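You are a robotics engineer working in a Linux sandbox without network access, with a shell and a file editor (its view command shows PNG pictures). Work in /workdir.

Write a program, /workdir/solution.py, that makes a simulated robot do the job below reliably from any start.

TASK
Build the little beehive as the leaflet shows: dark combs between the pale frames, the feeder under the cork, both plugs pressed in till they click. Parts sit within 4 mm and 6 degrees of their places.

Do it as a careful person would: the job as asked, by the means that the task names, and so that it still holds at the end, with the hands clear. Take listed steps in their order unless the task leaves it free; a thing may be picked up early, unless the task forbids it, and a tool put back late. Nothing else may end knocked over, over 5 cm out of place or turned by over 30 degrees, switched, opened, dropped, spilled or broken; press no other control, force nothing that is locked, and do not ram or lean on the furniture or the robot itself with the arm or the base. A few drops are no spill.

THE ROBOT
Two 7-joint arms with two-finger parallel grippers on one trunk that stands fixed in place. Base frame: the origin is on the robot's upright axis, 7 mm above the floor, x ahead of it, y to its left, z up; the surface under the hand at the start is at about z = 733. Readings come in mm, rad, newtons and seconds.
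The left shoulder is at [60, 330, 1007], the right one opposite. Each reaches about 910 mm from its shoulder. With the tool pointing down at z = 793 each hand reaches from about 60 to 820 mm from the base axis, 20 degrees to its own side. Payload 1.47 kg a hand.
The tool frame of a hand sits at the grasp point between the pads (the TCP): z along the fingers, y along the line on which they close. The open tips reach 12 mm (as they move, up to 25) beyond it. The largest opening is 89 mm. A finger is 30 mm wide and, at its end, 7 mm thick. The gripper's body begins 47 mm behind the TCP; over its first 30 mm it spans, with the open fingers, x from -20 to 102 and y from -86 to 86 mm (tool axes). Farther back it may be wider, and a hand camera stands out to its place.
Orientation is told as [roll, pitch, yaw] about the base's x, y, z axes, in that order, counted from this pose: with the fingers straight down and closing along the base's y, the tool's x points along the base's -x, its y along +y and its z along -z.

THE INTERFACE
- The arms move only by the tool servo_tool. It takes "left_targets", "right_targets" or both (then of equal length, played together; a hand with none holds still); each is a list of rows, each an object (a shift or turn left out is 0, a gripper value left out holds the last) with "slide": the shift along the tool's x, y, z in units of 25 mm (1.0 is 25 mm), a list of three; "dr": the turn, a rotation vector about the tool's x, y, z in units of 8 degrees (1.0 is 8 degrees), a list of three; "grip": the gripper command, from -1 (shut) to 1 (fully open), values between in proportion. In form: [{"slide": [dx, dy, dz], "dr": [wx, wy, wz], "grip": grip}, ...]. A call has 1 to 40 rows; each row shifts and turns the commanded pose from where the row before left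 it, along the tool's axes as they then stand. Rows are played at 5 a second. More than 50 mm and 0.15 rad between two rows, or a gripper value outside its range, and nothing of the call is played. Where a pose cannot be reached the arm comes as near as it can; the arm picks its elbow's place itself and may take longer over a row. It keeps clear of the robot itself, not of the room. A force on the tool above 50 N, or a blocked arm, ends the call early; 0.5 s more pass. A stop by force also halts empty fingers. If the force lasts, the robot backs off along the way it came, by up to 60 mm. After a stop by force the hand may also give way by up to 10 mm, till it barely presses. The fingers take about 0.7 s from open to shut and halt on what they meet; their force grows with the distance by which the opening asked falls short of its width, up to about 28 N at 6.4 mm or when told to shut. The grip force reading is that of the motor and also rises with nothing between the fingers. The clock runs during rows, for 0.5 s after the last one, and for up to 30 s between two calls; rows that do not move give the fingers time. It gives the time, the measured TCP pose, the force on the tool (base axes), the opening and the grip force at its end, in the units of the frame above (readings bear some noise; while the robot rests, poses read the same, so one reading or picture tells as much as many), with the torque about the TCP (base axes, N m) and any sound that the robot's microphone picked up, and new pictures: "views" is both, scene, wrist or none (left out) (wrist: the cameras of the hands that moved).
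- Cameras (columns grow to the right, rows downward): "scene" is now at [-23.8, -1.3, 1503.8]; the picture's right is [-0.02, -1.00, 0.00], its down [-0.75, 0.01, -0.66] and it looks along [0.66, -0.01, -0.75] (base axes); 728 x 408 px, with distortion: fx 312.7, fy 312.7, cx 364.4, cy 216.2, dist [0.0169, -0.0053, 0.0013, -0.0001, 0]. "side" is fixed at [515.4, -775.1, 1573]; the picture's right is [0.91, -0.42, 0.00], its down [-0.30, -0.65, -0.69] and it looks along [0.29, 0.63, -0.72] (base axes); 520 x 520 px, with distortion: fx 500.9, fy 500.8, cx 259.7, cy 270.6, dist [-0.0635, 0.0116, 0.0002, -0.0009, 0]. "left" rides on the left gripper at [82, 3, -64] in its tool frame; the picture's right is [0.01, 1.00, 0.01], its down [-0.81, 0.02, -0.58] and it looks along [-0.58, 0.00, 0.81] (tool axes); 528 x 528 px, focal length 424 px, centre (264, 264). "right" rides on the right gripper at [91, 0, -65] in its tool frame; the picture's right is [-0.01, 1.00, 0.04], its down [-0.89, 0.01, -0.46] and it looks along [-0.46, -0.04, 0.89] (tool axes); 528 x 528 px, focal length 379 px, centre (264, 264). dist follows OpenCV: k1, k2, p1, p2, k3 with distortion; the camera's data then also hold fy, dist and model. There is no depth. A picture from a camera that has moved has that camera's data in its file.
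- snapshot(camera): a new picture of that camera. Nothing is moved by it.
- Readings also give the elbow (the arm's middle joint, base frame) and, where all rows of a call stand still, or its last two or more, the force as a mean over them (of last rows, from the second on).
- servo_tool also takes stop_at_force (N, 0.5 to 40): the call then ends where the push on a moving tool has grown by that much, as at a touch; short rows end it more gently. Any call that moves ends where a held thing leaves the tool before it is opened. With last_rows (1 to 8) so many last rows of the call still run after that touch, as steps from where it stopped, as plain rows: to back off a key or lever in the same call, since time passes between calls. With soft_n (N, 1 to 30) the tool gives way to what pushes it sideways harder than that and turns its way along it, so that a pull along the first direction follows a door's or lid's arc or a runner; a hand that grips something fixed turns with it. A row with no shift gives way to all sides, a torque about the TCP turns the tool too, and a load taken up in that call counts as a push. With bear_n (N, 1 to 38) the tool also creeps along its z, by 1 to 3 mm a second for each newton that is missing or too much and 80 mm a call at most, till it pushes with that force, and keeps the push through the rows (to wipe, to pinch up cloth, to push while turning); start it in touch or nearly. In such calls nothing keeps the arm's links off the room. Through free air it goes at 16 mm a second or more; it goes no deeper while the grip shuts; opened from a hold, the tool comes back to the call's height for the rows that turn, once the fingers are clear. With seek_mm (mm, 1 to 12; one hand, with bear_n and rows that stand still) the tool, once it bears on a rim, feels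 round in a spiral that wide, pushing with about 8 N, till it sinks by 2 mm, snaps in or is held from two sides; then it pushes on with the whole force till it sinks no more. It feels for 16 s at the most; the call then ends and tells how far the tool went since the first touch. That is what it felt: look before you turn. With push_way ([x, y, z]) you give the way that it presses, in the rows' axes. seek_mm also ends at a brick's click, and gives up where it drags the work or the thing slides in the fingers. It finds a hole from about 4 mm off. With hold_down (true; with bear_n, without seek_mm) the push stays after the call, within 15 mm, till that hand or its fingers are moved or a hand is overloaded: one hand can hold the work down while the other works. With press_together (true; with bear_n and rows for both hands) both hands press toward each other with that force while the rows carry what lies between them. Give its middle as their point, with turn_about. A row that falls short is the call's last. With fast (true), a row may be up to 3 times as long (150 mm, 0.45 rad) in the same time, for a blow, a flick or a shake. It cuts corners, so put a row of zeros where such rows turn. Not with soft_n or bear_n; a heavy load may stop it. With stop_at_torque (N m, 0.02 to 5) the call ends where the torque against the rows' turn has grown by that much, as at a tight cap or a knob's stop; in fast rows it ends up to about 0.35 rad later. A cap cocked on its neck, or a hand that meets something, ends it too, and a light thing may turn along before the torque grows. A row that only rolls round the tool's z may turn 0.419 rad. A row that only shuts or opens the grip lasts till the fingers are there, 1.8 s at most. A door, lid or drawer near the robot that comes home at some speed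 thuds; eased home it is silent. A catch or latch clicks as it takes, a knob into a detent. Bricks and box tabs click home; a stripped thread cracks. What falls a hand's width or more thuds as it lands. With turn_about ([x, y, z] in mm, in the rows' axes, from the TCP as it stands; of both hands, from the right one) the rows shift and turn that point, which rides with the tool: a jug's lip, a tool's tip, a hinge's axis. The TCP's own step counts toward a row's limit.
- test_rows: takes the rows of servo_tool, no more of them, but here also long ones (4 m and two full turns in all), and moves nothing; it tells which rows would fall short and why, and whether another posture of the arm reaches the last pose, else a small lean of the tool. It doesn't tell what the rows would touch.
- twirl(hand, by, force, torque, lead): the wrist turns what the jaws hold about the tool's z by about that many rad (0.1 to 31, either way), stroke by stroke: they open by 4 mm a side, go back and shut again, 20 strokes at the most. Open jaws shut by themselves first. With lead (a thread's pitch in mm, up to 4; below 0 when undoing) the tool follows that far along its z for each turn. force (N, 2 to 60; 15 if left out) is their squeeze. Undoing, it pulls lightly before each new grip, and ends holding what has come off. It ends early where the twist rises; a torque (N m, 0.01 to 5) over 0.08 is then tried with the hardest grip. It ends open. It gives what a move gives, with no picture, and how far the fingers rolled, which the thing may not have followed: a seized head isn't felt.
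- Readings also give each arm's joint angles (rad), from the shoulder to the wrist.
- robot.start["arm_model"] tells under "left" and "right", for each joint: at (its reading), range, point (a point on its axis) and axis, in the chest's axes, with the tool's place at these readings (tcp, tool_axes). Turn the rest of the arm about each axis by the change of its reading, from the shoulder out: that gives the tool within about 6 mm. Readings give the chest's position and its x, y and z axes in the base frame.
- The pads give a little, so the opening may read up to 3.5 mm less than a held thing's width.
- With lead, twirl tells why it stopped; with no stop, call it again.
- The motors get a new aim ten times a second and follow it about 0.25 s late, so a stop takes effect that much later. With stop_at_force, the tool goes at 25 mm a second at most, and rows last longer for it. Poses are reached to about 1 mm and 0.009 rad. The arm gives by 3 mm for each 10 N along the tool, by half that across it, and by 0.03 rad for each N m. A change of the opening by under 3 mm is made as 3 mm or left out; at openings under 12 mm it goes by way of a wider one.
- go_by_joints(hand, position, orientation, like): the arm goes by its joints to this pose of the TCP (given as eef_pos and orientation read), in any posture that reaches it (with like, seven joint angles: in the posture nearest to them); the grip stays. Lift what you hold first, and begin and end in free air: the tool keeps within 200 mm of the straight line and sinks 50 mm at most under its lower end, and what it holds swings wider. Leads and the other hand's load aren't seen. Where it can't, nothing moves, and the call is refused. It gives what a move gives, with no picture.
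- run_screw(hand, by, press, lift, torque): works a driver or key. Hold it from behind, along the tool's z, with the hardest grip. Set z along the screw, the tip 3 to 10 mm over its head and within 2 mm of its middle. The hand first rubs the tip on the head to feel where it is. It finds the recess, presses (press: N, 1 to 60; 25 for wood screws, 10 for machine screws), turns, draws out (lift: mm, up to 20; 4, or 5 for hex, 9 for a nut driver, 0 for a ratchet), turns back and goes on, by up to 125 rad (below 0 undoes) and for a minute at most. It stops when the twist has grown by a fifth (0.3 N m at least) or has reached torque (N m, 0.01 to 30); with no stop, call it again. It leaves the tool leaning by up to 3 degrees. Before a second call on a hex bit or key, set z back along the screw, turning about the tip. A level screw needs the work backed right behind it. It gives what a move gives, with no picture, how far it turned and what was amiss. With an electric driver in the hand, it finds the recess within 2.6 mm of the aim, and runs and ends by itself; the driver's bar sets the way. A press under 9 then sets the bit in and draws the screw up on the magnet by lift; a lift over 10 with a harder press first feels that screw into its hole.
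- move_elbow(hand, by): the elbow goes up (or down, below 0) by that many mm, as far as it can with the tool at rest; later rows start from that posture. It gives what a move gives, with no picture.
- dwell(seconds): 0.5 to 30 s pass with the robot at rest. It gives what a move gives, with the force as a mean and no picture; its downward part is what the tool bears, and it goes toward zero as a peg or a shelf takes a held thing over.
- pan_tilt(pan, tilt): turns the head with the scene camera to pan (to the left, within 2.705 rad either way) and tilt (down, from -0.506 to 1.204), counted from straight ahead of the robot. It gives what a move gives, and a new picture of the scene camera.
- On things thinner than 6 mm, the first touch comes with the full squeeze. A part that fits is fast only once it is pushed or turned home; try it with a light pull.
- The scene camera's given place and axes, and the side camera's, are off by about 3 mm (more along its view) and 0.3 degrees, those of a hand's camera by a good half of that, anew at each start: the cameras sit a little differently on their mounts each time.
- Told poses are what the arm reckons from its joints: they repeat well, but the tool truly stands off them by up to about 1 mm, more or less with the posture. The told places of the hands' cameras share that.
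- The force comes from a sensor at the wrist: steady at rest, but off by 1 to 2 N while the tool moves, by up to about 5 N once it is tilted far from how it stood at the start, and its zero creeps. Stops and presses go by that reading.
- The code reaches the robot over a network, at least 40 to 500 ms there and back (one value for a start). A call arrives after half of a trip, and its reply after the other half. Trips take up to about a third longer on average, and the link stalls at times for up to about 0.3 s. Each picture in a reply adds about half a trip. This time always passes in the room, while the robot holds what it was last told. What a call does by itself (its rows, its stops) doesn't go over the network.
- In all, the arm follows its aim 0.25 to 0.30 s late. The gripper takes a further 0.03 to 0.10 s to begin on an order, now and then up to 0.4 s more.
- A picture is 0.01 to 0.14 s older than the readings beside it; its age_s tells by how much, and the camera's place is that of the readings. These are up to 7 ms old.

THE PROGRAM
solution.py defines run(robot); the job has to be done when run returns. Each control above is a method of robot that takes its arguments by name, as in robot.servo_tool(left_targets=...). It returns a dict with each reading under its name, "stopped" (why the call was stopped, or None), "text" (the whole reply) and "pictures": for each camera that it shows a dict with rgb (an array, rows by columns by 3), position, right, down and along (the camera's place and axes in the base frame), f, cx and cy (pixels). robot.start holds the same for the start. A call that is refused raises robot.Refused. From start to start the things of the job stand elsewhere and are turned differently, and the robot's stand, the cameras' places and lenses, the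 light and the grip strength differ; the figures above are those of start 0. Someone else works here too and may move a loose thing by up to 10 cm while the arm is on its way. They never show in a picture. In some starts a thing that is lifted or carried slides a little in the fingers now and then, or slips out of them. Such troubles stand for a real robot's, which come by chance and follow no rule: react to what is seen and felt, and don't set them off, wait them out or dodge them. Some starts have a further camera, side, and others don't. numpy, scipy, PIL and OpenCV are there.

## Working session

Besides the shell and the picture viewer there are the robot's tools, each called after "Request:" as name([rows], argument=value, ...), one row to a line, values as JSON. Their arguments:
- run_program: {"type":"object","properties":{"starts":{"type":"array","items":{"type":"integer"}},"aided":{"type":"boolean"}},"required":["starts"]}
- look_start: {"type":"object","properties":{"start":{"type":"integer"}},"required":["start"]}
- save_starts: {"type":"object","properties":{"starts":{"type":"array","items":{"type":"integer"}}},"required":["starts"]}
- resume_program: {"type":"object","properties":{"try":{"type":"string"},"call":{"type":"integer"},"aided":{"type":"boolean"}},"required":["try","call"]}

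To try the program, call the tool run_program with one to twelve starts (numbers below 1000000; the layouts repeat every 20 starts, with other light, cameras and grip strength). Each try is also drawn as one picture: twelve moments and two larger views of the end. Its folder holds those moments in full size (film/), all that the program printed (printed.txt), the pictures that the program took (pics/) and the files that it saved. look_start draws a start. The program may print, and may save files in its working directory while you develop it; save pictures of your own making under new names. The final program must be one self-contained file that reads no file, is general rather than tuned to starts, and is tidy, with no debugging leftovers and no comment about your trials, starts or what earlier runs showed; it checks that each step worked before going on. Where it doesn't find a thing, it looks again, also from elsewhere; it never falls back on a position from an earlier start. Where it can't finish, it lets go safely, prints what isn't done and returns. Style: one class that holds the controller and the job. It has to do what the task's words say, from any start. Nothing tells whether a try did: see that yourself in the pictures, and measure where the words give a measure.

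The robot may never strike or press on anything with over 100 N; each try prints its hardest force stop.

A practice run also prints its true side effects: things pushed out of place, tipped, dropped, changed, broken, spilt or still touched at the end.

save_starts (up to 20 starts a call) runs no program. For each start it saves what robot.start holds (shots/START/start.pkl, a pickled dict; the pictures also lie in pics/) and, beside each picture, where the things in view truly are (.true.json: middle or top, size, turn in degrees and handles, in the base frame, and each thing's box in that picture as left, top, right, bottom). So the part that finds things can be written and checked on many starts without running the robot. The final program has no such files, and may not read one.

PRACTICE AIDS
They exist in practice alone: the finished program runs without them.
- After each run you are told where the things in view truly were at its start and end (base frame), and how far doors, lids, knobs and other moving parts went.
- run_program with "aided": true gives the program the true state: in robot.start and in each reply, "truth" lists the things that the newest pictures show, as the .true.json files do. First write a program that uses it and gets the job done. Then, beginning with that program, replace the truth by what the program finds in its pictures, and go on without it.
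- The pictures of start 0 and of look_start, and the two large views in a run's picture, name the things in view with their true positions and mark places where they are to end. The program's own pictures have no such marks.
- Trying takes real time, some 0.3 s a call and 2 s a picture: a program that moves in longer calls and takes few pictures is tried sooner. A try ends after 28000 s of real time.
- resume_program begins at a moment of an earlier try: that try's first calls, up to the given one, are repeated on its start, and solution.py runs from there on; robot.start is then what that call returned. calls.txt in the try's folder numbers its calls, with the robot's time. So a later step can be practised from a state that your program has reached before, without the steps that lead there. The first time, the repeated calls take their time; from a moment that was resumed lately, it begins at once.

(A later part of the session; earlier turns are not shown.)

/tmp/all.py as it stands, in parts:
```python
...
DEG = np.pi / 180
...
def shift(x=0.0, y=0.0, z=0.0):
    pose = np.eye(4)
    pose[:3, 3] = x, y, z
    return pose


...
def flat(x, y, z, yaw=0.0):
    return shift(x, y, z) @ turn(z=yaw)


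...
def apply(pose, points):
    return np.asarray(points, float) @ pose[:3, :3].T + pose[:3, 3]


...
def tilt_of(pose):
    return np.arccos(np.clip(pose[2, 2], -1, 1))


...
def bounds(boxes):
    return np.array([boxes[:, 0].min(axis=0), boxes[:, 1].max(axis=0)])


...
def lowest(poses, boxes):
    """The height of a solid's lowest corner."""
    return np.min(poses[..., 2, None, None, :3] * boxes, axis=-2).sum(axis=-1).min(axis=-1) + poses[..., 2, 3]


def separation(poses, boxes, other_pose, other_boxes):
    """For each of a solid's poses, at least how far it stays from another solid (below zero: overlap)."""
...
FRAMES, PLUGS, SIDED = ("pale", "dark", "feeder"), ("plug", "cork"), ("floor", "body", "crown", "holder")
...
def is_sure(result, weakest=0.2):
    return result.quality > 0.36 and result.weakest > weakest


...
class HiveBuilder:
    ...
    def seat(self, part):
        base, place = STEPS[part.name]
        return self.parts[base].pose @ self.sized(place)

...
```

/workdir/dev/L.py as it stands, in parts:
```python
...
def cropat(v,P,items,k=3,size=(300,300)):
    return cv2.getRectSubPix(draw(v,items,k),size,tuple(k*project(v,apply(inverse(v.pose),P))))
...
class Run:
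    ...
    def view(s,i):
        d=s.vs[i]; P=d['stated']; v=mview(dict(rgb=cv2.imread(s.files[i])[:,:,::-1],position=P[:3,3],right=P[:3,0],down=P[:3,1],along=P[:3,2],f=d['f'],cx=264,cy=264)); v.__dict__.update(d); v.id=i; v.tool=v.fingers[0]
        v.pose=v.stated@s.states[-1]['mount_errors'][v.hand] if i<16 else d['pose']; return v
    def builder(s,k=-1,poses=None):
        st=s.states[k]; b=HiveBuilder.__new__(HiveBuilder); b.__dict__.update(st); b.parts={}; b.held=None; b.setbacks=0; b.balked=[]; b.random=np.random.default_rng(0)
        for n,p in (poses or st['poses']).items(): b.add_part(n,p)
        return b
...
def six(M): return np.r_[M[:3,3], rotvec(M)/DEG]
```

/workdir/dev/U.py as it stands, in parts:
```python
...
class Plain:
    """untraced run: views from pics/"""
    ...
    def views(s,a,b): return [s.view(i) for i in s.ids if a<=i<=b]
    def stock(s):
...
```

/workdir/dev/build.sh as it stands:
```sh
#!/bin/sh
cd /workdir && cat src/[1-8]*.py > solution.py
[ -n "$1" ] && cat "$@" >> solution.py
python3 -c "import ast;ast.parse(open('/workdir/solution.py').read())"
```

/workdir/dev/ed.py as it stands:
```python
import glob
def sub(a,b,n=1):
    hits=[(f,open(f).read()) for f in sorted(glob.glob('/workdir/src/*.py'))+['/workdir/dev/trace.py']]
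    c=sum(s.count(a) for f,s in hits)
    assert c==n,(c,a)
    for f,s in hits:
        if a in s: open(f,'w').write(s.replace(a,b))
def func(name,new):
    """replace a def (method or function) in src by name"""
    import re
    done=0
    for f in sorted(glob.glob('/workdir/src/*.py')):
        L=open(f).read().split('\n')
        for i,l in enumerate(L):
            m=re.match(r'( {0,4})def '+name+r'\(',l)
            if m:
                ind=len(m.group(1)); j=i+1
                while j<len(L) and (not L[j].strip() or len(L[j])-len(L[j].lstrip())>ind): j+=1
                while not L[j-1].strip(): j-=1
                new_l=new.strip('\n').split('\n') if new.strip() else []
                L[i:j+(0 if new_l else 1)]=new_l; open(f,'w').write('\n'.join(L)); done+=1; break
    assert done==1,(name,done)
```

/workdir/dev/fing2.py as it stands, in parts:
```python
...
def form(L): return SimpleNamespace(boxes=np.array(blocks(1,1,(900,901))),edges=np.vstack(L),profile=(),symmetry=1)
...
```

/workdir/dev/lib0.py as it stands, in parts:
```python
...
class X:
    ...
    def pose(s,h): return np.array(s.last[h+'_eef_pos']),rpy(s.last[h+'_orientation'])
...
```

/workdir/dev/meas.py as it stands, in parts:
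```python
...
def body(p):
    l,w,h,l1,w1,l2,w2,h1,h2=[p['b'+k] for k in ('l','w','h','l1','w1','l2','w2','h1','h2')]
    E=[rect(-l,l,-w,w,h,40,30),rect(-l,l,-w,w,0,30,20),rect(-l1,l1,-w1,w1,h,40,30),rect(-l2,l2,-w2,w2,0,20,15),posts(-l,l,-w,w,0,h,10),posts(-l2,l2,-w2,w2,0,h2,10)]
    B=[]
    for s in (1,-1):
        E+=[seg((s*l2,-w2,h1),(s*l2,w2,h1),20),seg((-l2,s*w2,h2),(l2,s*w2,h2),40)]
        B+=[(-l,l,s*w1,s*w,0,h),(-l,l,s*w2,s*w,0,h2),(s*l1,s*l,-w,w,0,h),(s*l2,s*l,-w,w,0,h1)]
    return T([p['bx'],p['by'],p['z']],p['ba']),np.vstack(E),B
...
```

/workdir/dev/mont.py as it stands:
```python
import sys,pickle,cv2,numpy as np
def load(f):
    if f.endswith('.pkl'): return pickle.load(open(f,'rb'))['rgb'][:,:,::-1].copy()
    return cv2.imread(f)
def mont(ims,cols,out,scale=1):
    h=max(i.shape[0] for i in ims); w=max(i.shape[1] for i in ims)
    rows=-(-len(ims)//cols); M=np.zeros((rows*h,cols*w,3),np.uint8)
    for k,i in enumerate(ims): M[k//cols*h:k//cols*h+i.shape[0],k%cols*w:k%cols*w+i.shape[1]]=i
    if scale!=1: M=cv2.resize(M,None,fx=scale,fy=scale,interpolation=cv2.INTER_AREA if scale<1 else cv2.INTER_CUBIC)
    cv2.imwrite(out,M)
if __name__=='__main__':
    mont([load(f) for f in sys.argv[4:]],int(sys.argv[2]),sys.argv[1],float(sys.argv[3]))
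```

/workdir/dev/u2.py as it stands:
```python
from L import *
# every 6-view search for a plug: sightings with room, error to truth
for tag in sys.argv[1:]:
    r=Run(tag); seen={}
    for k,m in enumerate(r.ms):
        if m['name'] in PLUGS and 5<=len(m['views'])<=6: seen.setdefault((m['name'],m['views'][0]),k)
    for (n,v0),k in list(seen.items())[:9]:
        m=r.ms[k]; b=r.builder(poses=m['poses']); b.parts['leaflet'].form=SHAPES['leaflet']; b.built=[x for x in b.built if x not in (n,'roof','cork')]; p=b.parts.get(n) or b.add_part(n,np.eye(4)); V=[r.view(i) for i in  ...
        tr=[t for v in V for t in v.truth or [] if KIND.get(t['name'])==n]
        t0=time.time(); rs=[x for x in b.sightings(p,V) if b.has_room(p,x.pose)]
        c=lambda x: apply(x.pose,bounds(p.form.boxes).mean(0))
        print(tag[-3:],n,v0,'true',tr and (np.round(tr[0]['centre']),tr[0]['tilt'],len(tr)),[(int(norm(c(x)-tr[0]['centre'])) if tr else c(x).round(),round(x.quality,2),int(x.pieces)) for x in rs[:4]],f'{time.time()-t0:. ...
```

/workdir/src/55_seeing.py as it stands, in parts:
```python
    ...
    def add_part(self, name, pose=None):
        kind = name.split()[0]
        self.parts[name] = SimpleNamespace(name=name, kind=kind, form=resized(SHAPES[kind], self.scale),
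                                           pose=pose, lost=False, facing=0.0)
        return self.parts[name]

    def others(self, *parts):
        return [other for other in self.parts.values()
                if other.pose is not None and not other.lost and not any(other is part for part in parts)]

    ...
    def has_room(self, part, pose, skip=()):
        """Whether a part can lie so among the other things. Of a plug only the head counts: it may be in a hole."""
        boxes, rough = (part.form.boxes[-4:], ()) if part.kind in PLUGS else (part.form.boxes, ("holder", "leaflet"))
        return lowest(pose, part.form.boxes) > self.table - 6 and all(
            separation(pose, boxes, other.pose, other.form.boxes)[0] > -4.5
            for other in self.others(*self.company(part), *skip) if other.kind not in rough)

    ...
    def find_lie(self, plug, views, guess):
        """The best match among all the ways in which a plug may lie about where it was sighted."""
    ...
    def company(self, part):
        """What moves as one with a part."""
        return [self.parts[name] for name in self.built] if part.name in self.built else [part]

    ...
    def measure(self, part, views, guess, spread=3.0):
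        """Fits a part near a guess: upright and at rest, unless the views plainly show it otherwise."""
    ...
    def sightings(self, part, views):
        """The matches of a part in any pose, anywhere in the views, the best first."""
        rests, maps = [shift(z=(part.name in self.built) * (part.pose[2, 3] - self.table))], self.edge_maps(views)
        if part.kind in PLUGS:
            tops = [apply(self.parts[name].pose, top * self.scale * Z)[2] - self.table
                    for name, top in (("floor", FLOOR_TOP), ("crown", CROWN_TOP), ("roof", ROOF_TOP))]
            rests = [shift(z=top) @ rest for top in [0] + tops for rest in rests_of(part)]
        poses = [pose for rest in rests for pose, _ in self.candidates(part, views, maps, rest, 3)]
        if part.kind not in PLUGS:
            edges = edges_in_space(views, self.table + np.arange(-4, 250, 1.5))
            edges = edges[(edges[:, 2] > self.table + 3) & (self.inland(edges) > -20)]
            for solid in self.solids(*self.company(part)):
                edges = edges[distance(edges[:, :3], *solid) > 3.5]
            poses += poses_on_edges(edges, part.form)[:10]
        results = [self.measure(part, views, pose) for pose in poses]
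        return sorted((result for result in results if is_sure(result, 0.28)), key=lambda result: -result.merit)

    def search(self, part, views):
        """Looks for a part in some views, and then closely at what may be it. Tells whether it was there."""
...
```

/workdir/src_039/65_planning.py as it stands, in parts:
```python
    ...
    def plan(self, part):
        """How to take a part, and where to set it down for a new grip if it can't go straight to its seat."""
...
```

```bash
cd /workdir && cat runs/02[6-9]*/printed.txt runs/03*/printed.txt | grep -E "^Setback" | sed -E 's/(pale|dark) [0-9]/frame/' | grep -E "slipped" | sort | uniq -c | sort -rn; ls -d runs/02[6-9]* runs/03* | wc -l; grep -l "cork slipped" runs/*/printed.txt runs/*/log.txt; cat src/40_vision.py | sed -n '1,137p'
```

```text
      7 Setback: the plug slipped out of the fingers
      6 Setback: the frame slipped out of the fingers
      4 Setback: the feeder slipped out of the fingers
      3 Setback: the roof slipped out of the fingers
      2 Setback: the floor slipped out of the fingers
      2 Setback: the crown slipped out of the fingers
      1 Setback: the body slipped out of the fingers
103
runs/035_start148/log.txt
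runs/038_start155/log.txt

# ---------------------------------------------------------------- pictures

def make_view(picture):
    """A picture as brightness and two colour contrasts, on a log scale, with its camera's stated pose."""
    stated = shift(*picture["position"])
    axes = np.transpose([picture["right"], picture["down"], picture["along"]])
    stated[:3, :3] = Rotation.from_matrix(axes).as_matrix()
    mix = np.float32([[1 / 3, 1 / 3, 1 / 3], [1.4, -1.4, 0], [0.5, 0.5, -1]])
    image = cv2.GaussianBlur(np.log(picture["rgb"] + np.float32(20)) @ mix.T, (0, 0), 0.6)
    return SimpleNamespace(image=image, stated=stated, pose=stated, f=picture["f"], edges=None,
                           centre=np.array([picture["cx"], picture["cy"]]) - 0.5)


def project(view, points):
    """Pixels of points given in the camera's axes."""
    return points[..., :2] / np.maximum(points[..., 2:], 1.0) * view.f + view.centre


def in_picture(view, pixels, border=4):
    return ((pixels > border) & (pixels < np.array(view.image.shape[1::-1]) - border)).all(axis=-1)


def shows(view, points):
    return in_picture(view, project(view, apply(inverse(view.pose), points)))


def sample(view, pixels):
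    return cv2.remap(view.image, np.float32(pixels), None, cv2.INTER_CUBIC, borderMode=cv2.BORDER_REPLICATE)


def colours_at(views, points):
    """The middling colour of each point over the views that show it."""
    pixels = [project(view, apply(inverse(view.pose), points)) for view in views]
    colours = np.array([sample(view, where[None])[0] for view, where in zip(views, pixels)])
    seen = np.array([in_picture(view, where) & unhidden(view.pose[:3, 3], points, [view.fingers])
                     for view, where in zip(views, pixels)])
    return np.ma.median(np.ma.array(colours, mask=np.repeat(~seen[..., None], 3, axis=2)), axis=0).filled(np.nan)


def visible_edges(view, form, to_camera, solids):
    """The pieces of a shape's edges and outlines that the camera can see."""
    edges = edges_from(form, np.linalg.inv(to_camera)[:3, 3])
    edges = edges[in_picture(view, project(view, apply(to_camera, edges[:, :3])))]
    return edges[unhidden(view.pose[:3, 3], apply(view.pose @ to_camera, edges[:, :3]), solids)]


def trace(view, edges, to_camera):
    """For edge pieces: their pixels, their extents and normals in the picture, and how far they
    move along the normal for a change of each entry of the matrix to_camera."""
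    points = apply(to_camera, edges[:, :3])
    pixels = project(view, points)
    along = project(view, apply(to_camera, edges[:, :3] + edges[:, 3:])) - pixels
    length = norm(along)[:, None] + 1e-9
    normals = along[:, ::-1] * [1, -1] / length
    pull = np.c_[normals * view.f, -np.sum(normals * (pixels - view.centre), axis=1)] / points[:, 2:]
    slopes = pull[:, :, None] * np.c_[edges[:, :3], np.ones(len(edges))][:, None, :]
    return pixels, along * np.minimum(1, 10 / length), normals, slopes.reshape(-1, 12)


def edge_peaks(view, pixels, along, normals, reach):
    """Edges across each piece, in half pixels out to `reach`: their strengths (0 to 1) and exact offsets."""
    steps = np.arange(-2 * reach - 2, 2 * reach + 3, dtype=np.float32) / 2
    across = np.float32(pixels[:, None] + normals[:, None] * steps[:, None])
    colours = sum(sample(view, across + np.float32(share * along[:, None])) for share in (-0.375, -0.125, 0.125, 0.375))
    slope = norm(colours[:, 2:] - colours[:, :-2]) / 4
    before, here, after = slope[:, :-2], slope[:, 1:-1], slope[:, 2:]
    strengths = np.where((here > before) & (here >= after), here ** 2 / (here ** 2 + 0.035 ** 2), 0)
    offsets = steps[2:-2] + 0.25 * (after - before) / np.maximum(2 * here - before - after, 1e-6)
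    return strengths, offsets


def best_shift(strengths, slopes, reach):
    """Searches at random, ever more finely, for the parameters that put most pieces on edges."""
    random = np.random.default_rng(0)
    chosen = random.permutation(len(slopes))[:500]
    count = slopes.shape[1]
    stiffness = 2 * count * slopes.T @ slopes / len(slopes)
    strengths, slopes = strengths[chosen], np.float32(slopes[chosen])
    guesses = np.vstack([np.zeros(count), random.normal(size=(1500, count)) * random.uniform(0.2, 1.4, (1500, 1))])
    for blur in np.geomspace(max(reach / 8, 1.2), 0.8, 5):
        soft = strengths
        for k in range(int(5 * blur)):
            fading = np.float32(np.exp(-(2 * k + 1) / (8 * blur ** 2)))
            soft = np.maximum(soft, cv2.dilate(soft, np.ones((1, 3))) * fading)
        columns = np.clip(2 * (np.float32(guesses) @ slopes.T + reach) + 0.5, 0, 4 * reach).astype(np.int32)
        scores = soft[np.arange(len(soft)), columns].mean(axis=1) - 0.004 * norm(guesses) ** 2
        best = guesses[np.argsort(-scores)[:25]]
        spread = np.linalg.cholesky(np.linalg.inv(stiffness / blur ** 2 + 8 * np.eye(count)))
        guesses = np.vstack([best, np.repeat(best, 30, axis=0) + random.normal(size=(750, count)) @ spread.T])
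    return best[0]


def fit(sights, place, count, reaches=(60, 8, 3, 3)):
    """Fits `count` parameters, each in units of its expected spread, to the edges in pictures.

    A sight is a view, a shape and the solids that may hide it; place(parameters) gives each
    sight's matrix from shape to camera. The result's quality is the share of the pieces that lie on
    edges; weakest is that share for the direction of change that the edges bear out least.
    """
    values = np.zeros(count)
    for reach in reaches:
        matrices = np.array(place(values))
        changes = np.stack([np.array(place(values + 1e-3 * one)) - matrices for one in np.eye(count)], axis=-1)
        traces = []
        for index, ((view, form, solids), matrix) in enumerate(zip(sights, matrices)):
            edges = visible_edges(view, form, matrix, solids)
            if len(edges):
                *where, slopes = trace(view, edges, matrix)
                traces.append((index, view, where, slopes @ changes[index, :3].reshape(12, count) * 1e3))
        if not traces:
            return SimpleNamespace(values=values, pieces=0.0, quality=0.0, weakest=0.0)
        slopes = np.vstack([item[3] for item in traces])
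        reach = int(min(reach, 3 + 2.2 * np.percentile(norm(slopes), 90)))
        strengths, offsets = np.hstack([edge_peaks(view, *where, reach) for _, view, where, _ in traces])
        sizes = np.minimum(1, np.concatenate([norm(item[2][1]) for item in traces]) / 1.5)
        strengths = strengths * np.float32(sizes[:, None])
        searched = reach > 3 and count <= 8
        step = best_shift(strengths, slopes, reach) if searched else np.zeros(count)
        rows = np.arange(len(slopes))
        for width in np.geomspace(1 if searched else reach / 3, 0.5, 6):
            misses = offsets - (slopes @ step)[:, None]
            merits = strengths / (1 + (misses / (2 * width)) ** 2) ** 2
            nearest = merits.argmax(axis=1)
            weights, misses = merits[rows, nearest], misses[rows, nearest]
            normal = slopes.T @ (slopes * weights[:, None]) + np.eye(count)
            step = step + np.linalg.solve(normal, slopes.T @ (weights * misses) - values - step)
        values = values + step
    ideal = slopes.T @ (slopes * sizes[:, None]) + np.eye(count)
    return SimpleNamespace(values=values, pieces=sizes.sum(), quality=weights.sum() / (sizes.sum() + 8),
                           weakest=np.linalg.eigvals(np.linalg.solve(ideal, normal)).real.min())


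def is_sure(result, weakest=0.2):
    return result.quality > 0.36 and result.weakest > weakest
```

```bash
cd /workdir && cat > dev/e41.py <<'EOF'
from ed import *
sub("""        results = [self.measure(part, views, pose) for pose in poses]
        return sorted((result for result in results if is_sure(result, 0.28))""","""        results = [self.measure(part, views, pose) for pose in poses]
        if part.kind in PLUGS:
            results.append(self.find_lie(part, views, shift(z=6) @ self.seat(part)))
        return sorted((result for result in results if is_sure(result, 0.28))""")
EOF
dev/py e41.py; (dev/py u2.py 038_start143 > /tmp/a.txt &  dev/py u2.py 038_start154 038_start155 037_start151 037_start152 > /tmp/b.txt; wait); sleep 1; cat /tmp/a.txt /tmp/b.txt | sed 's/np.float64//g; s/array//g'; cat dev/mkstock.py
```

```text
143 plug 132 true (([536., 160., 751.]), 70, 6) [(0, (0.61), 326), (9, (0.44), 351), (4, (0.4), 378), (9, (0.4), 338)] 5s
143 cork 174 true (([537.,   7., 882.]), 59, 6) [(315, (0.41), 200), (317, (0.39), 117)] 9s
143 cork 188 true (([537.,   7., 882.]), 59, 6) [(666, (0.39), 52)] 9s
143 cork 202 true (([537.,   7., 882.]), 59, 6) [(424, (0.39), 238), (423, (0.4), 170), (523, (0.37), 91)] 9s
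143 cork 237 true (([537.,   7., 882.]), 59, 6) [(453, (0.36), 455)] 5s
143 cork 247 true (([537.,   7., 882.]), 59, 6) [(445, (0.37), 554), (442, (0.37), 429)] 6s
143 cork 273 true (([537.,   7., 882.]), 59, 6) [(187, (0.39), 241), (184, (0.39), 253), (16, (0.38), 149)] 7s
143 cork 287 true (([537.,   7., 882.]), 59, 6) [(461, (0.36), 394), (468, (0.45), 138)] 6s
143 cork 309 true (([537.,   7., 882.]), 59, 6) [(450, (0.42), 446), (446, (0.37), 724), (706, (0.39), 182), (441, (0.38), 193)] 6s
154 plug 129 true (([468., 220., 746.]), 180, 6) [(0, (0.67), 447), (5, (0.48), 399), (6, (0.46), 411), (4, (0.47), 379)] 6s
154 cork 184 true [] [(([455., 387., 742.]), (0.6), 889), (([456., 387., 737.]), (0.66), 501), (([454., 384., 746.]), (0.42), 616), (([747., 309., 788.]), (0.37), 257)] 7s
155 plug 129 true (([494., -12., 892.]), 69, 6) [(0, (0.55), 500), (4, (0.41), 588), (3, (0.39), 496), (8, (0.39), 483)] 7s
155 cork 171 true (([517., 170., 756.]), 180, 6) [(1, (0.57), 857), (1, (0.57), 857), (6, (0.6), 473), (3, (0.55), 480)] 9s
155 cork 228 true (([458., 257., 756.]), 180, 6) [(1, (0.59), 877), (6, (0.63), 491), (6, (0.62), 492), (9, (0.43), 860)] 10s
151 plug 124 true (([688.,  86., 752.]), 90, 6) [(1, (0.58), 341), (1, (0.58), 342), (6, (0.46), 310), (5, (0.43), 369)] 3s
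151 plug 138 true [] [(([707., -32., 755.]), (0.57), 367), (([708., -33., 766.]), (0.42), 378), (([708., -28., 754.]), (0.42), 336), (([707., -37., 754.]), (0.43), 323)] 5s
151 cork 202 true (([560., 137., 751.]), 180, 6) [(1, (0.59), 641), (4, (0.61), 363), (5, (0.57), 360), (4, (0.43), 420)] 8s
152 plug 135 true (([680.,  59., 742.]), 69, 6) [(1, (0.7), 356), (1, (0.69), 356), (2, (0.43), 356), (5, (0.4), 429)] 6s
152 cork 177 true (([433., 273., 741.]), 180, 6) [(1, (0.64), 827), (0, (0.63), 823), (5, (0.66), 475)] 9s
from L import *
for s in map(int,sys.argv[1:]):
    B,vs,tr=offline(s); t0=time.time(); miss=B.take_stock(vs)
    L=inverse(B.parts['rack'].pose)@B.parts['leaflet'].pose
    print(s,miss,L[:2,3].round(),round(yaw_of(L)/DEG),*[f'!! {p.name} {terr(B,p,tr)}' for p in B.others() if p.kind in KIND.values() and abs(terr(B,p,tr)).max()>2.5],round(time.time()-t0),end=' | ')
    st={k:v for k,v in B.robot.start.items() if k!='pictures'}
    pickle.dump((st,{k:getattr(B,k) for k in ('table','scale','mounts','mount_errors','parts','table_edge')}),open(f'stock/{s%20}.pkl','wb'))
```

```bash
cd /workdir && cat > dev/u3.py <<'EOF'
from L import *
r=Run('038_start143'); ims=[]
for v0 in (174,188):
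    m=[m for m in r.ms if m['views'][0]==v0][0]; b=r.builder(poses=m['poses']); b.built=[x for x in b.built if x not in ('roof','cork')]; p=b.parts.get('cork') or b.add_part('cork',np.eye(4)); V=[r.view(i) for i in m['views']]
    x=b.find_lie(p,V,shift(z=6)@b.seat(p)); c=b.parts['crown']
    print(apply(x.pose,bounds(p.form.boxes).mean(0)),tilt_of(x.pose)/DEG,x.quality,x.weakest,x.pieces,b.has_room(p,x.pose),separation(x.pose,p.form.boxes[-4:],c.pose,c.form.boxes))
    ims.append(np.hstack([cropat(v,np.array([537,7,882.]),[(p.form,x.pose,[])],3,(170,170)) for v in V]))
cv2.imwrite('/tmp/m1.png',np.vstack(ims))
EOF
dev/py u3.py
```

```text
[536.92   7.56 882.12] 58.900077187543516 0.5790753440987368 0.44651070459123 549.3050035704055 False [-5.44]
[536.68   7.59 882.22] 59.443834063174556 0.6507050050903305 0.5667345450032998 563.7907121967598 False [-5.38]
```

View /tmp/m1.png

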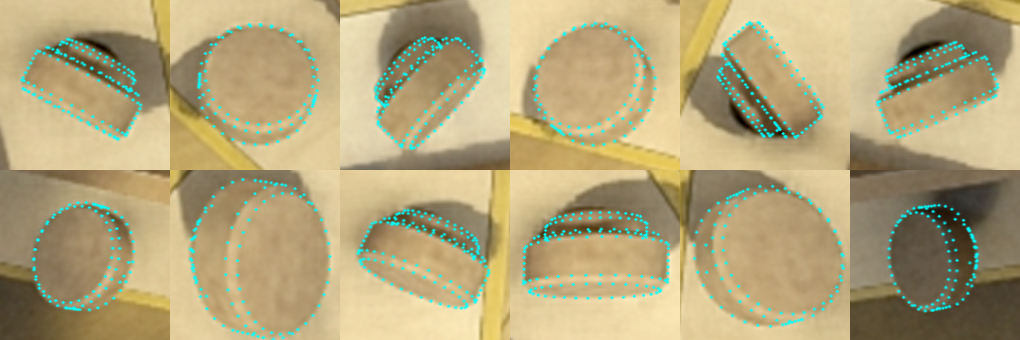

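```bash
cd /workdir && cat > dev/e42.py <<'EOF'
from ed import *
func('has_room','''    def has_room(self, part, pose, skip=()):
        """Whether a part can lie so among the other things. Of a plug only the head counts: it may be in a hole."""
        if part.kind in PLUGS:
            boxes, slack, ignored = part.form.boxes[-4:], 7, ()
        else:
            boxes, slack, ignored = part.form.boxes, 4.5, ("holder", "leaflet")
        return lowest(pose, boxes) > self.table - 7 and all(
            separation(pose, boxes, other.pose, other.form.boxes)[0] > -slack
            for other in self.others(*self.company(part), *skip) if other.kind not in ignored)
''')
EOF
dev/py e42.py; (dev/py u2.py 038_start143 038_start156 > /tmp/a.txt &  dev/py mkstock.py 40 41 42 43 44 45 46 47 48 49 > /tmp/b.txt; wait); sleep 1; cat /tmp/a.txt /tmp/b.txt | sed 's/np.float64//g; s/array//g'
```

```text
143 plug 132 true (([536., 160., 751.]), 70, 6) [(0, (0.61), 326), (9, (0.44), 351), (4, (0.4), 378), (5, (0.43), 302)] 5s
143 cork 174 true (([537.,   7., 882.]), 59, 6) [(0, (0.58), 549), (248, (0.37), 349), (315, (0.41), 200), (317, (0.39), 117)] 9s
143 cork 188 true (([537.,   7., 882.]), 59, 6) [(0, (0.65), 563), (0, (0.56), 539), (4, (0.43), 803), (666, (0.39), 52)] 9s
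143 cork 202 true (([537.,   7., 882.]), 59, 6) [(0, (0.57), 523), (424, (0.39), 238), (423, (0.4), 170)] 9s
143 cork 237 true (([537.,   7., 882.]), 59, 6) [(453, (0.36), 455)] 6s
143 cork 247 true (([537.,   7., 882.]), 59, 6) [(445, (0.37), 554), (442, (0.37), 429)] 6s
143 cork 273 true (([537.,   7., 882.]), 59, 6) [(1, (0.58), 113), (187, (0.39), 241), (16, (0.38), 149)] 8s
143 cork 287 true (([537.,   7., 882.]), 59, 6) [(461, (0.36), 394), (468, (0.45), 138)] 6s
143 cork 309 true (([537.,   7., 882.]), 59, 6) [(450, (0.42), 446), (446, (0.37), 724), (706, (0.39), 182), (441, (0.38), 193)] 6s
156 plug 146 true (([707.,   2., 741.]), 70, 6) [(0, (0.6), 266), (4, (0.42), 300), (2, (0.41), 262), (5, (0.41), 250)] 6s
156 cork 201 true (([313., 154.,   9.]), 97, 6) [] 9s
156 cork 211 true (([514., 284.,   9.]), 97, 6) [] 9s
156 cork 217 true (([514., 284.,   9.]), 97, 6) [(984, (0.43), 106), (877, (0.38), 57)] 6s
156 cork 231 true (([514., 284.,   9.]), 97, 6) [(1003, (0.39), 493), (1015, (0.37), 516), (987, (0.36), 557), (1032, (0.36), 543)] 8s
156 cork 245 true (([514., 284.,   9.]), 97, 6) [(791, (0.42), 98), (774, (0.41), 86), (772, (0.43), 72)] 6s
156 cork 259 true (([514., 284.,   9.]), 97, 6) [(1065, (0.36), 832), (911, (0.38), 621), (914, (0.42), 384), (910, (0.38), 562)] 7s
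156 cork 273 true (([514., 284.,   9.]), 97, 6) [(853, (0.38), 417)] 6s
156 cork 295 true (([514., 284.,   9.]), 97, 6) [(781, (0.41), 18)] 6s
40 None [ 427. -293.] -89 16 | 41 None [ 383. -294.] -91 18 | 42 None [ 448. -289.] -95 15 | 43 None [ 408. -280.] -90 15 | 44 None [ 401. -285.] -89 15 | 45 None [ 372. -290.] -91 13 | 46 None [ 384. -279.] -87 17 | 47 None [ 426. -304.] -92 16 | 48 None [ 347. -281.] -90 14 | 49 None [ 394. -286.] -91 13 | 
```

```bash
cd /workdir && cat > dev/u4.py <<'EOF'
from U import *
R=Plain('039_start166'); B=R.stock(); body=B.parts['body']
B.parts['floor'].pose=flat(421,60,B.table,77*DEG)
rs=[r for r in B.sightings(body,R.views(106,120)) if B.has_room(body,r.pose)]; body.pose=rs[0].pose; print(six(body.pose))
t=time.time(); pick,spot=B.plan(body); print(pick and (pick.hand,pick.cost,six(body.pose@pick.grip.tool)),spot,time.time()-t)
EOF
(dev/py u4.py > /tmp/a.txt 2>&1 &  dev/py mkstock.py 50 51 52 53 54 55 56 57 58 59 > /tmp/b.txt; wait); cat /tmp/a.txt /tmp/b.txt; cat src/65_planning.py
```

```text
[ 875.02 -163.88  737.76    0.      0.    -69.72]
('right', np.float64(3.336895447152614), array([ 830.27,  -61.97,  848.18, -163.52,  -29.25,  -51.56])) None 0.2073380947113037
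50 None [ 399. -293.] -88 16 | 51 None [ 444. -301.] -91 13 | 52 None [ 369. -304.] -90 13 | 53 None [ 341. -260.] -93 14 | 54 None [ 481. -286.] -94 14 | 55 None [ 386. -294.] -90 14 | 56 None [ 371. -286.] -89 14 | 57 None [ 465. -291.] -93 13 | 58 None [ 437. -287.] -88 14 | 59 None [ 381. -301.] -91 15 |     # ------------------------------------------------------------ choosing grips and places

    def seat(self, part):
        base, place = STEPS[part.name]
        return self.parts[base].pose @ self.sized(place)

    def grips(self, part):
        grips = grips_for(part.kind, self.scale)
        if tilt_of(part.pose) > 0.4:
            grips += grips_for_fallen(part.kind, self.scale)
        return [(hand, grip) for grip in grips for hand in HANDS if self.fits(part, hand, grip)]

    def fits(self, part, hand, grip):
        """Whether a hand can come to a grip and shut without meeting the part elsewhere."""
        boxes = np.vstack([self.gripper(hand, grip.opening), finger_boxes(min(grip.width + 5, grip.opening))])
        return separation(grip.tool, boxes, np.eye(4), part.form.boxes)[0] > 0

    def lead(self, part, grip, tool):
        """The straight way by which a hand comes to a grip, and leaves it."""
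        way = way_out(grip, tool)
        return way * (RISE[part.kind] if way[2] > 0.5 else 50) - 20 * (part.kind in PLUGS) * tool[:3, 2]

    def picks(self, part, pose, grips):
        """The ways to take a part from a pose, the best first."""
        picks = []
        for hand, grip in grips:
            tool = pose @ grip.tool
            if stance := self.stance(hand, tool, grip.opening, self.lead(part, grip, tool), [part], 0.0):
                balks = sum(np.all(np.less(apart(tool, other), (3.5, 0.3))) for other in self.balked)
                picks.append(SimpleNamespace(hand=hand, grip=grip, joints=stance.joints,
                                             cost=stance.cost + grip.cost + 3 * balks + self.whim()))
        return sorted(picks, key=lambda pick: pick.cost)

    def hang_height(self, part, tool, width):
        """How far over its seat a frame is let go, since only the fingers' thin ends fit beside it."""
        return (part.kind in FRAMES) * (FRAME_TOP * self.scale - apply(tool, [0, 0, tip_of(width) - 8.5])[2])

    def put(self, part, hand, grip, goal, joints=None):
        """The best way to set a part on a goal, in any of the turns in which it looks the same; or None."""
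        stances, away = [], goal[:3, :3] @ [0, -30 * (part.kind == "slide"), 0] + [0, 0, RISE[part.kind]]
        goal = shift(z=grip.final * self.hang_height(part, grip.tool, grip.width)) @ goal
        for yaw in like_turns(part):
            tool = goal @ turn(z=yaw) @ grip.tool
            stance = self.stance(hand, tool, grip.width, away, [part], -2.5)
            if stance and (grip.final or self.stance(hand, tool, grip.width, -56 * tool[:3, 2], [part], -2.5)):
                stance.cost += 0 if joints is None else 0.25 * norm(stance.joints - joints)
                stances.append(SimpleNamespace(yaw=yaw, **vars(stance)))
        return min(stances, key=lambda stance: stance.cost, default=None)

    def free_places(self, part, poses, margin):
        """Those of some poses in which a part lies on the table, clear of all else."""
        box = bounds(part.form.boxes)
        corners = np.insert(corners_of(part.form.boxes), 3, 1, axis=1)
        poses = poses[self.inland(corners @ poses.transpose(0, 2, 1)).min(axis=1) > 25]
        return poses[self.room(poses, box[None], [part]) > margin]

    def spots(self, part, rest):
        """Free places on the table for a part resting in a certain way, near to it and to its seat."""
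        spots = np.array([flat(x, y, self.table, yaw * DEG) @ rest for x in range(340, 720, 30)
                          for y in range(-540, 541, 45) for yaw in range(0, 360, 30)])
        spots = self.free_places(part, spots, 35)
        detours = sum(norm(spots[:, :2, 3] - pose[:2, 3]) for pose in (part.pose, self.seat(part)))
        return spots[np.argsort(detours + self.random.uniform(0, 400, len(spots)))[:120]]

    def clears_table(self, part, rest, hand, grip):
        """Whether a part resting in a certain way can be held with a grip."""
        tools = rest @ np.array([turn(z=yaw) for yaw in like_turns(part)]) @ grip.tool
        return lowest(tools, self.gripper(hand, grip.width)).max() > -2

    def plan(self, part):
        """How to take a part, and where to set it down for a new grip if it can't go straight to its seat."""
        grips, seat = self.grips(part), self.seat(part)
        picks = self.picks(part, part.pose, grips)
        direct = [(pick.cost + pick.grip.cost + put.cost, (pick, None))
                  for pick in [pick for pick in picks if pick.grip.final][:30]
                  if (put := self.put(part, pick.hand, pick.grip, seat, pick.joints))]
        cost, choice = min(direct, key=lambda item: item[0], default=(np.inf, (None, None)))
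        if not picks or cost < picks[0].cost + 5:
            return choice
        finals = sorted(((put.cost + 2 * grip.cost, hand, grip) for hand, grip in grips
                         if grip.final and grip.cost < 2 and (put := self.put(part, hand, grip, seat))),
                        key=lambda item: item[0])[:6]
        upright, *lying = rests_of(part)
        for rest in [upright] + lying:
            if rest is not upright:
                finals = [(0, *way) for way in grips if cost == np.inf
                          and self.clears_table(part, rest, *way) and self.clears_table(part, upright, *way)]
            able = [pick for pick in picks if finals and self.clears_table(part, rest, pick.hand, pick.grip)]
            for pick, spot in itertools.product(able[:8], self.spots(part, rest)):
                put = pick.cost + 5 < cost and self.put(part, pick.hand, pick.grip, spot, pick.joints)
                if put and pick.cost + put.cost + 5 < cost:
                    onward = [again.cost + last for last, *way in finals for again in self.picks(part, spot, [way])]
                    total = pick.cost + put.cost + min(onward, default=np.inf) + 4
                    if total < cost:
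                        cost, choice = total, (pick, spot)
        return choice

    def picks_behind(self, part, point, way):
        """The ways to set the shut fingers behind a point of a part's side, the best first."""
        backs = np.array([shift(*-far * way @ part.pose[:3, :3]) for far in range(0, 60, 3)])
        grips = []
        for depth, cost in ((12, 0), (2.5, 5)):
            for touch in touches(part.pose, point, depth):
                gaps = separation(backs @ touch.tool, finger_boxes(0), np.eye(4), part.form.boxes)
                clear = np.flatnonzero(gaps > 0.2)
                if len(clear) > 1:
                    touch.tool, touch.cost = backs[clear[1]] @ touch.tool, touch.cost + cost
                    grips += [(hand, touch) for hand in HANDS if self.fits(part, hand, touch)]
        return self.picks(part, part.pose, grips)

    def pushes(self, part):
        """Yields the ways to push a part over the table: the pick behind it, the hand's shift and the part's goal."""
        least = min(8, self.room(part.pose[None], part.form.boxes, [part])[0] - 1.5)
        for point, way in sides_of(part):
            picks = self.picks_behind(part, point, way)[:12]
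            for angle in range(-60, 61, 20) if picks else ():
                step = 10 * apply(turn(z=angle * DEG), way)
                poses = pushed(part, point, way, step)
                moves = np.array([shift(*k * step) for k in range(len(poses))]) @ part.pose
                ends = set(np.flatnonzero(np.cumprod(self.room(poses, part.form.boxes, [part]) > least))[:2:-4])
                for pick in picks if ends else ():
                    free = np.cumprod(self.room(moves @ pick.grip.tool, self.gripper(pick.hand, 0), [part]) > 1)
                    for k in [k for k in ends if free[k] and self.picks(part, moves[k], [(pick.hand, pick.grip)])]:
                        ends.remove(k)
                        yield pick, k * step, poses[k]

    def awkwardness(self, part, pose):
        """How hard it is to take a part from a pose, or how far that lies from reach and room."""
        box = bounds(part.form.boxes)
        middle = apply(pose, box.mean(axis=0))
        stretch = min(norm((middle - arm.shoulder)[:2]) for arm in self.arms.values())
        room = min(separation(pose, box[None], other, bounds(boxes)[None])[0] for other, boxes in self.solids(part))
        costs = [pick.cost for pick in self.picks(part, pose, self.grips(part))]
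        return (20 * np.mean(sorted(costs + [12] * 3)[:3]) + max(abs(stretch - 520), 120) + max(50 - room, 0)
                + 3 * max(170 - self.inland(middle), 0))

    def way_to_site(self):
        """Poses through which the floor can slide to where both hands work at ease; none if it lies there."""
        floor = self.parts["floor"]
        box = bounds(floor.form.boxes)[None]

        def unease(poses):
            middles = (poses @ self.sized(STEPS["body"][1]))[:, :2, 3]
            stretch = np.max([norm(middles - arm.shoulder[:2]) for arm in self.arms.values()], axis=0)
            crowding = 50 - self.room(poses, box + [[0, 0, 0], [0, 0, 150]], [floor])
            brink = np.maximum(430 - middles[:, 0], 0) + 0.5 * np.maximum(210 - self.inland(middles), 0)
            return (np.maximum(stretch - 530, 0) + brink + crowding ** 2 / 15
                    + 0.1 * norm(poses[:, :2, 3] - floor.pose[:2, 3]))

        here = unease(floor.pose[None])[0]
        sites = np.array([flat(x, y, self.table, yaw_of(floor.pose))
                          for x in range(360, 660, 15) for y in range(-150, 151, 15)])
        sites = self.free_places(floor, sites, 10)
        least = min(10, self.room(floor.pose[None], box, [floor])[0] - 0.5)
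        for cost, site in sorted(zip(unease(sites), sites), key=lambda item: item[0]):
            if cost > here - 45:
                break
            middle = between(floor.pose, site, 0.5)
            for far, angle in [(0, 0), *itertools.product((30, 60), np.arange(8) * np.pi / 4)]:
                stops = [floor.pose, shift(far * np.cos(angle), far * np.sin(angle)) @ middle, site]
                path = [between(a, b, share) for a, b in zip(stops, stops[1:]) for share in np.linspace(0, 1, 12)]
                if self.room(np.array(path), box, [floor]).min() > least:
                    return stops[1:]
        return []
```

```bash
cd /workdir; awk 'length>120' src/*.py; sh dev/build.sh dev/trace.py && echo built
```

```text
built
```

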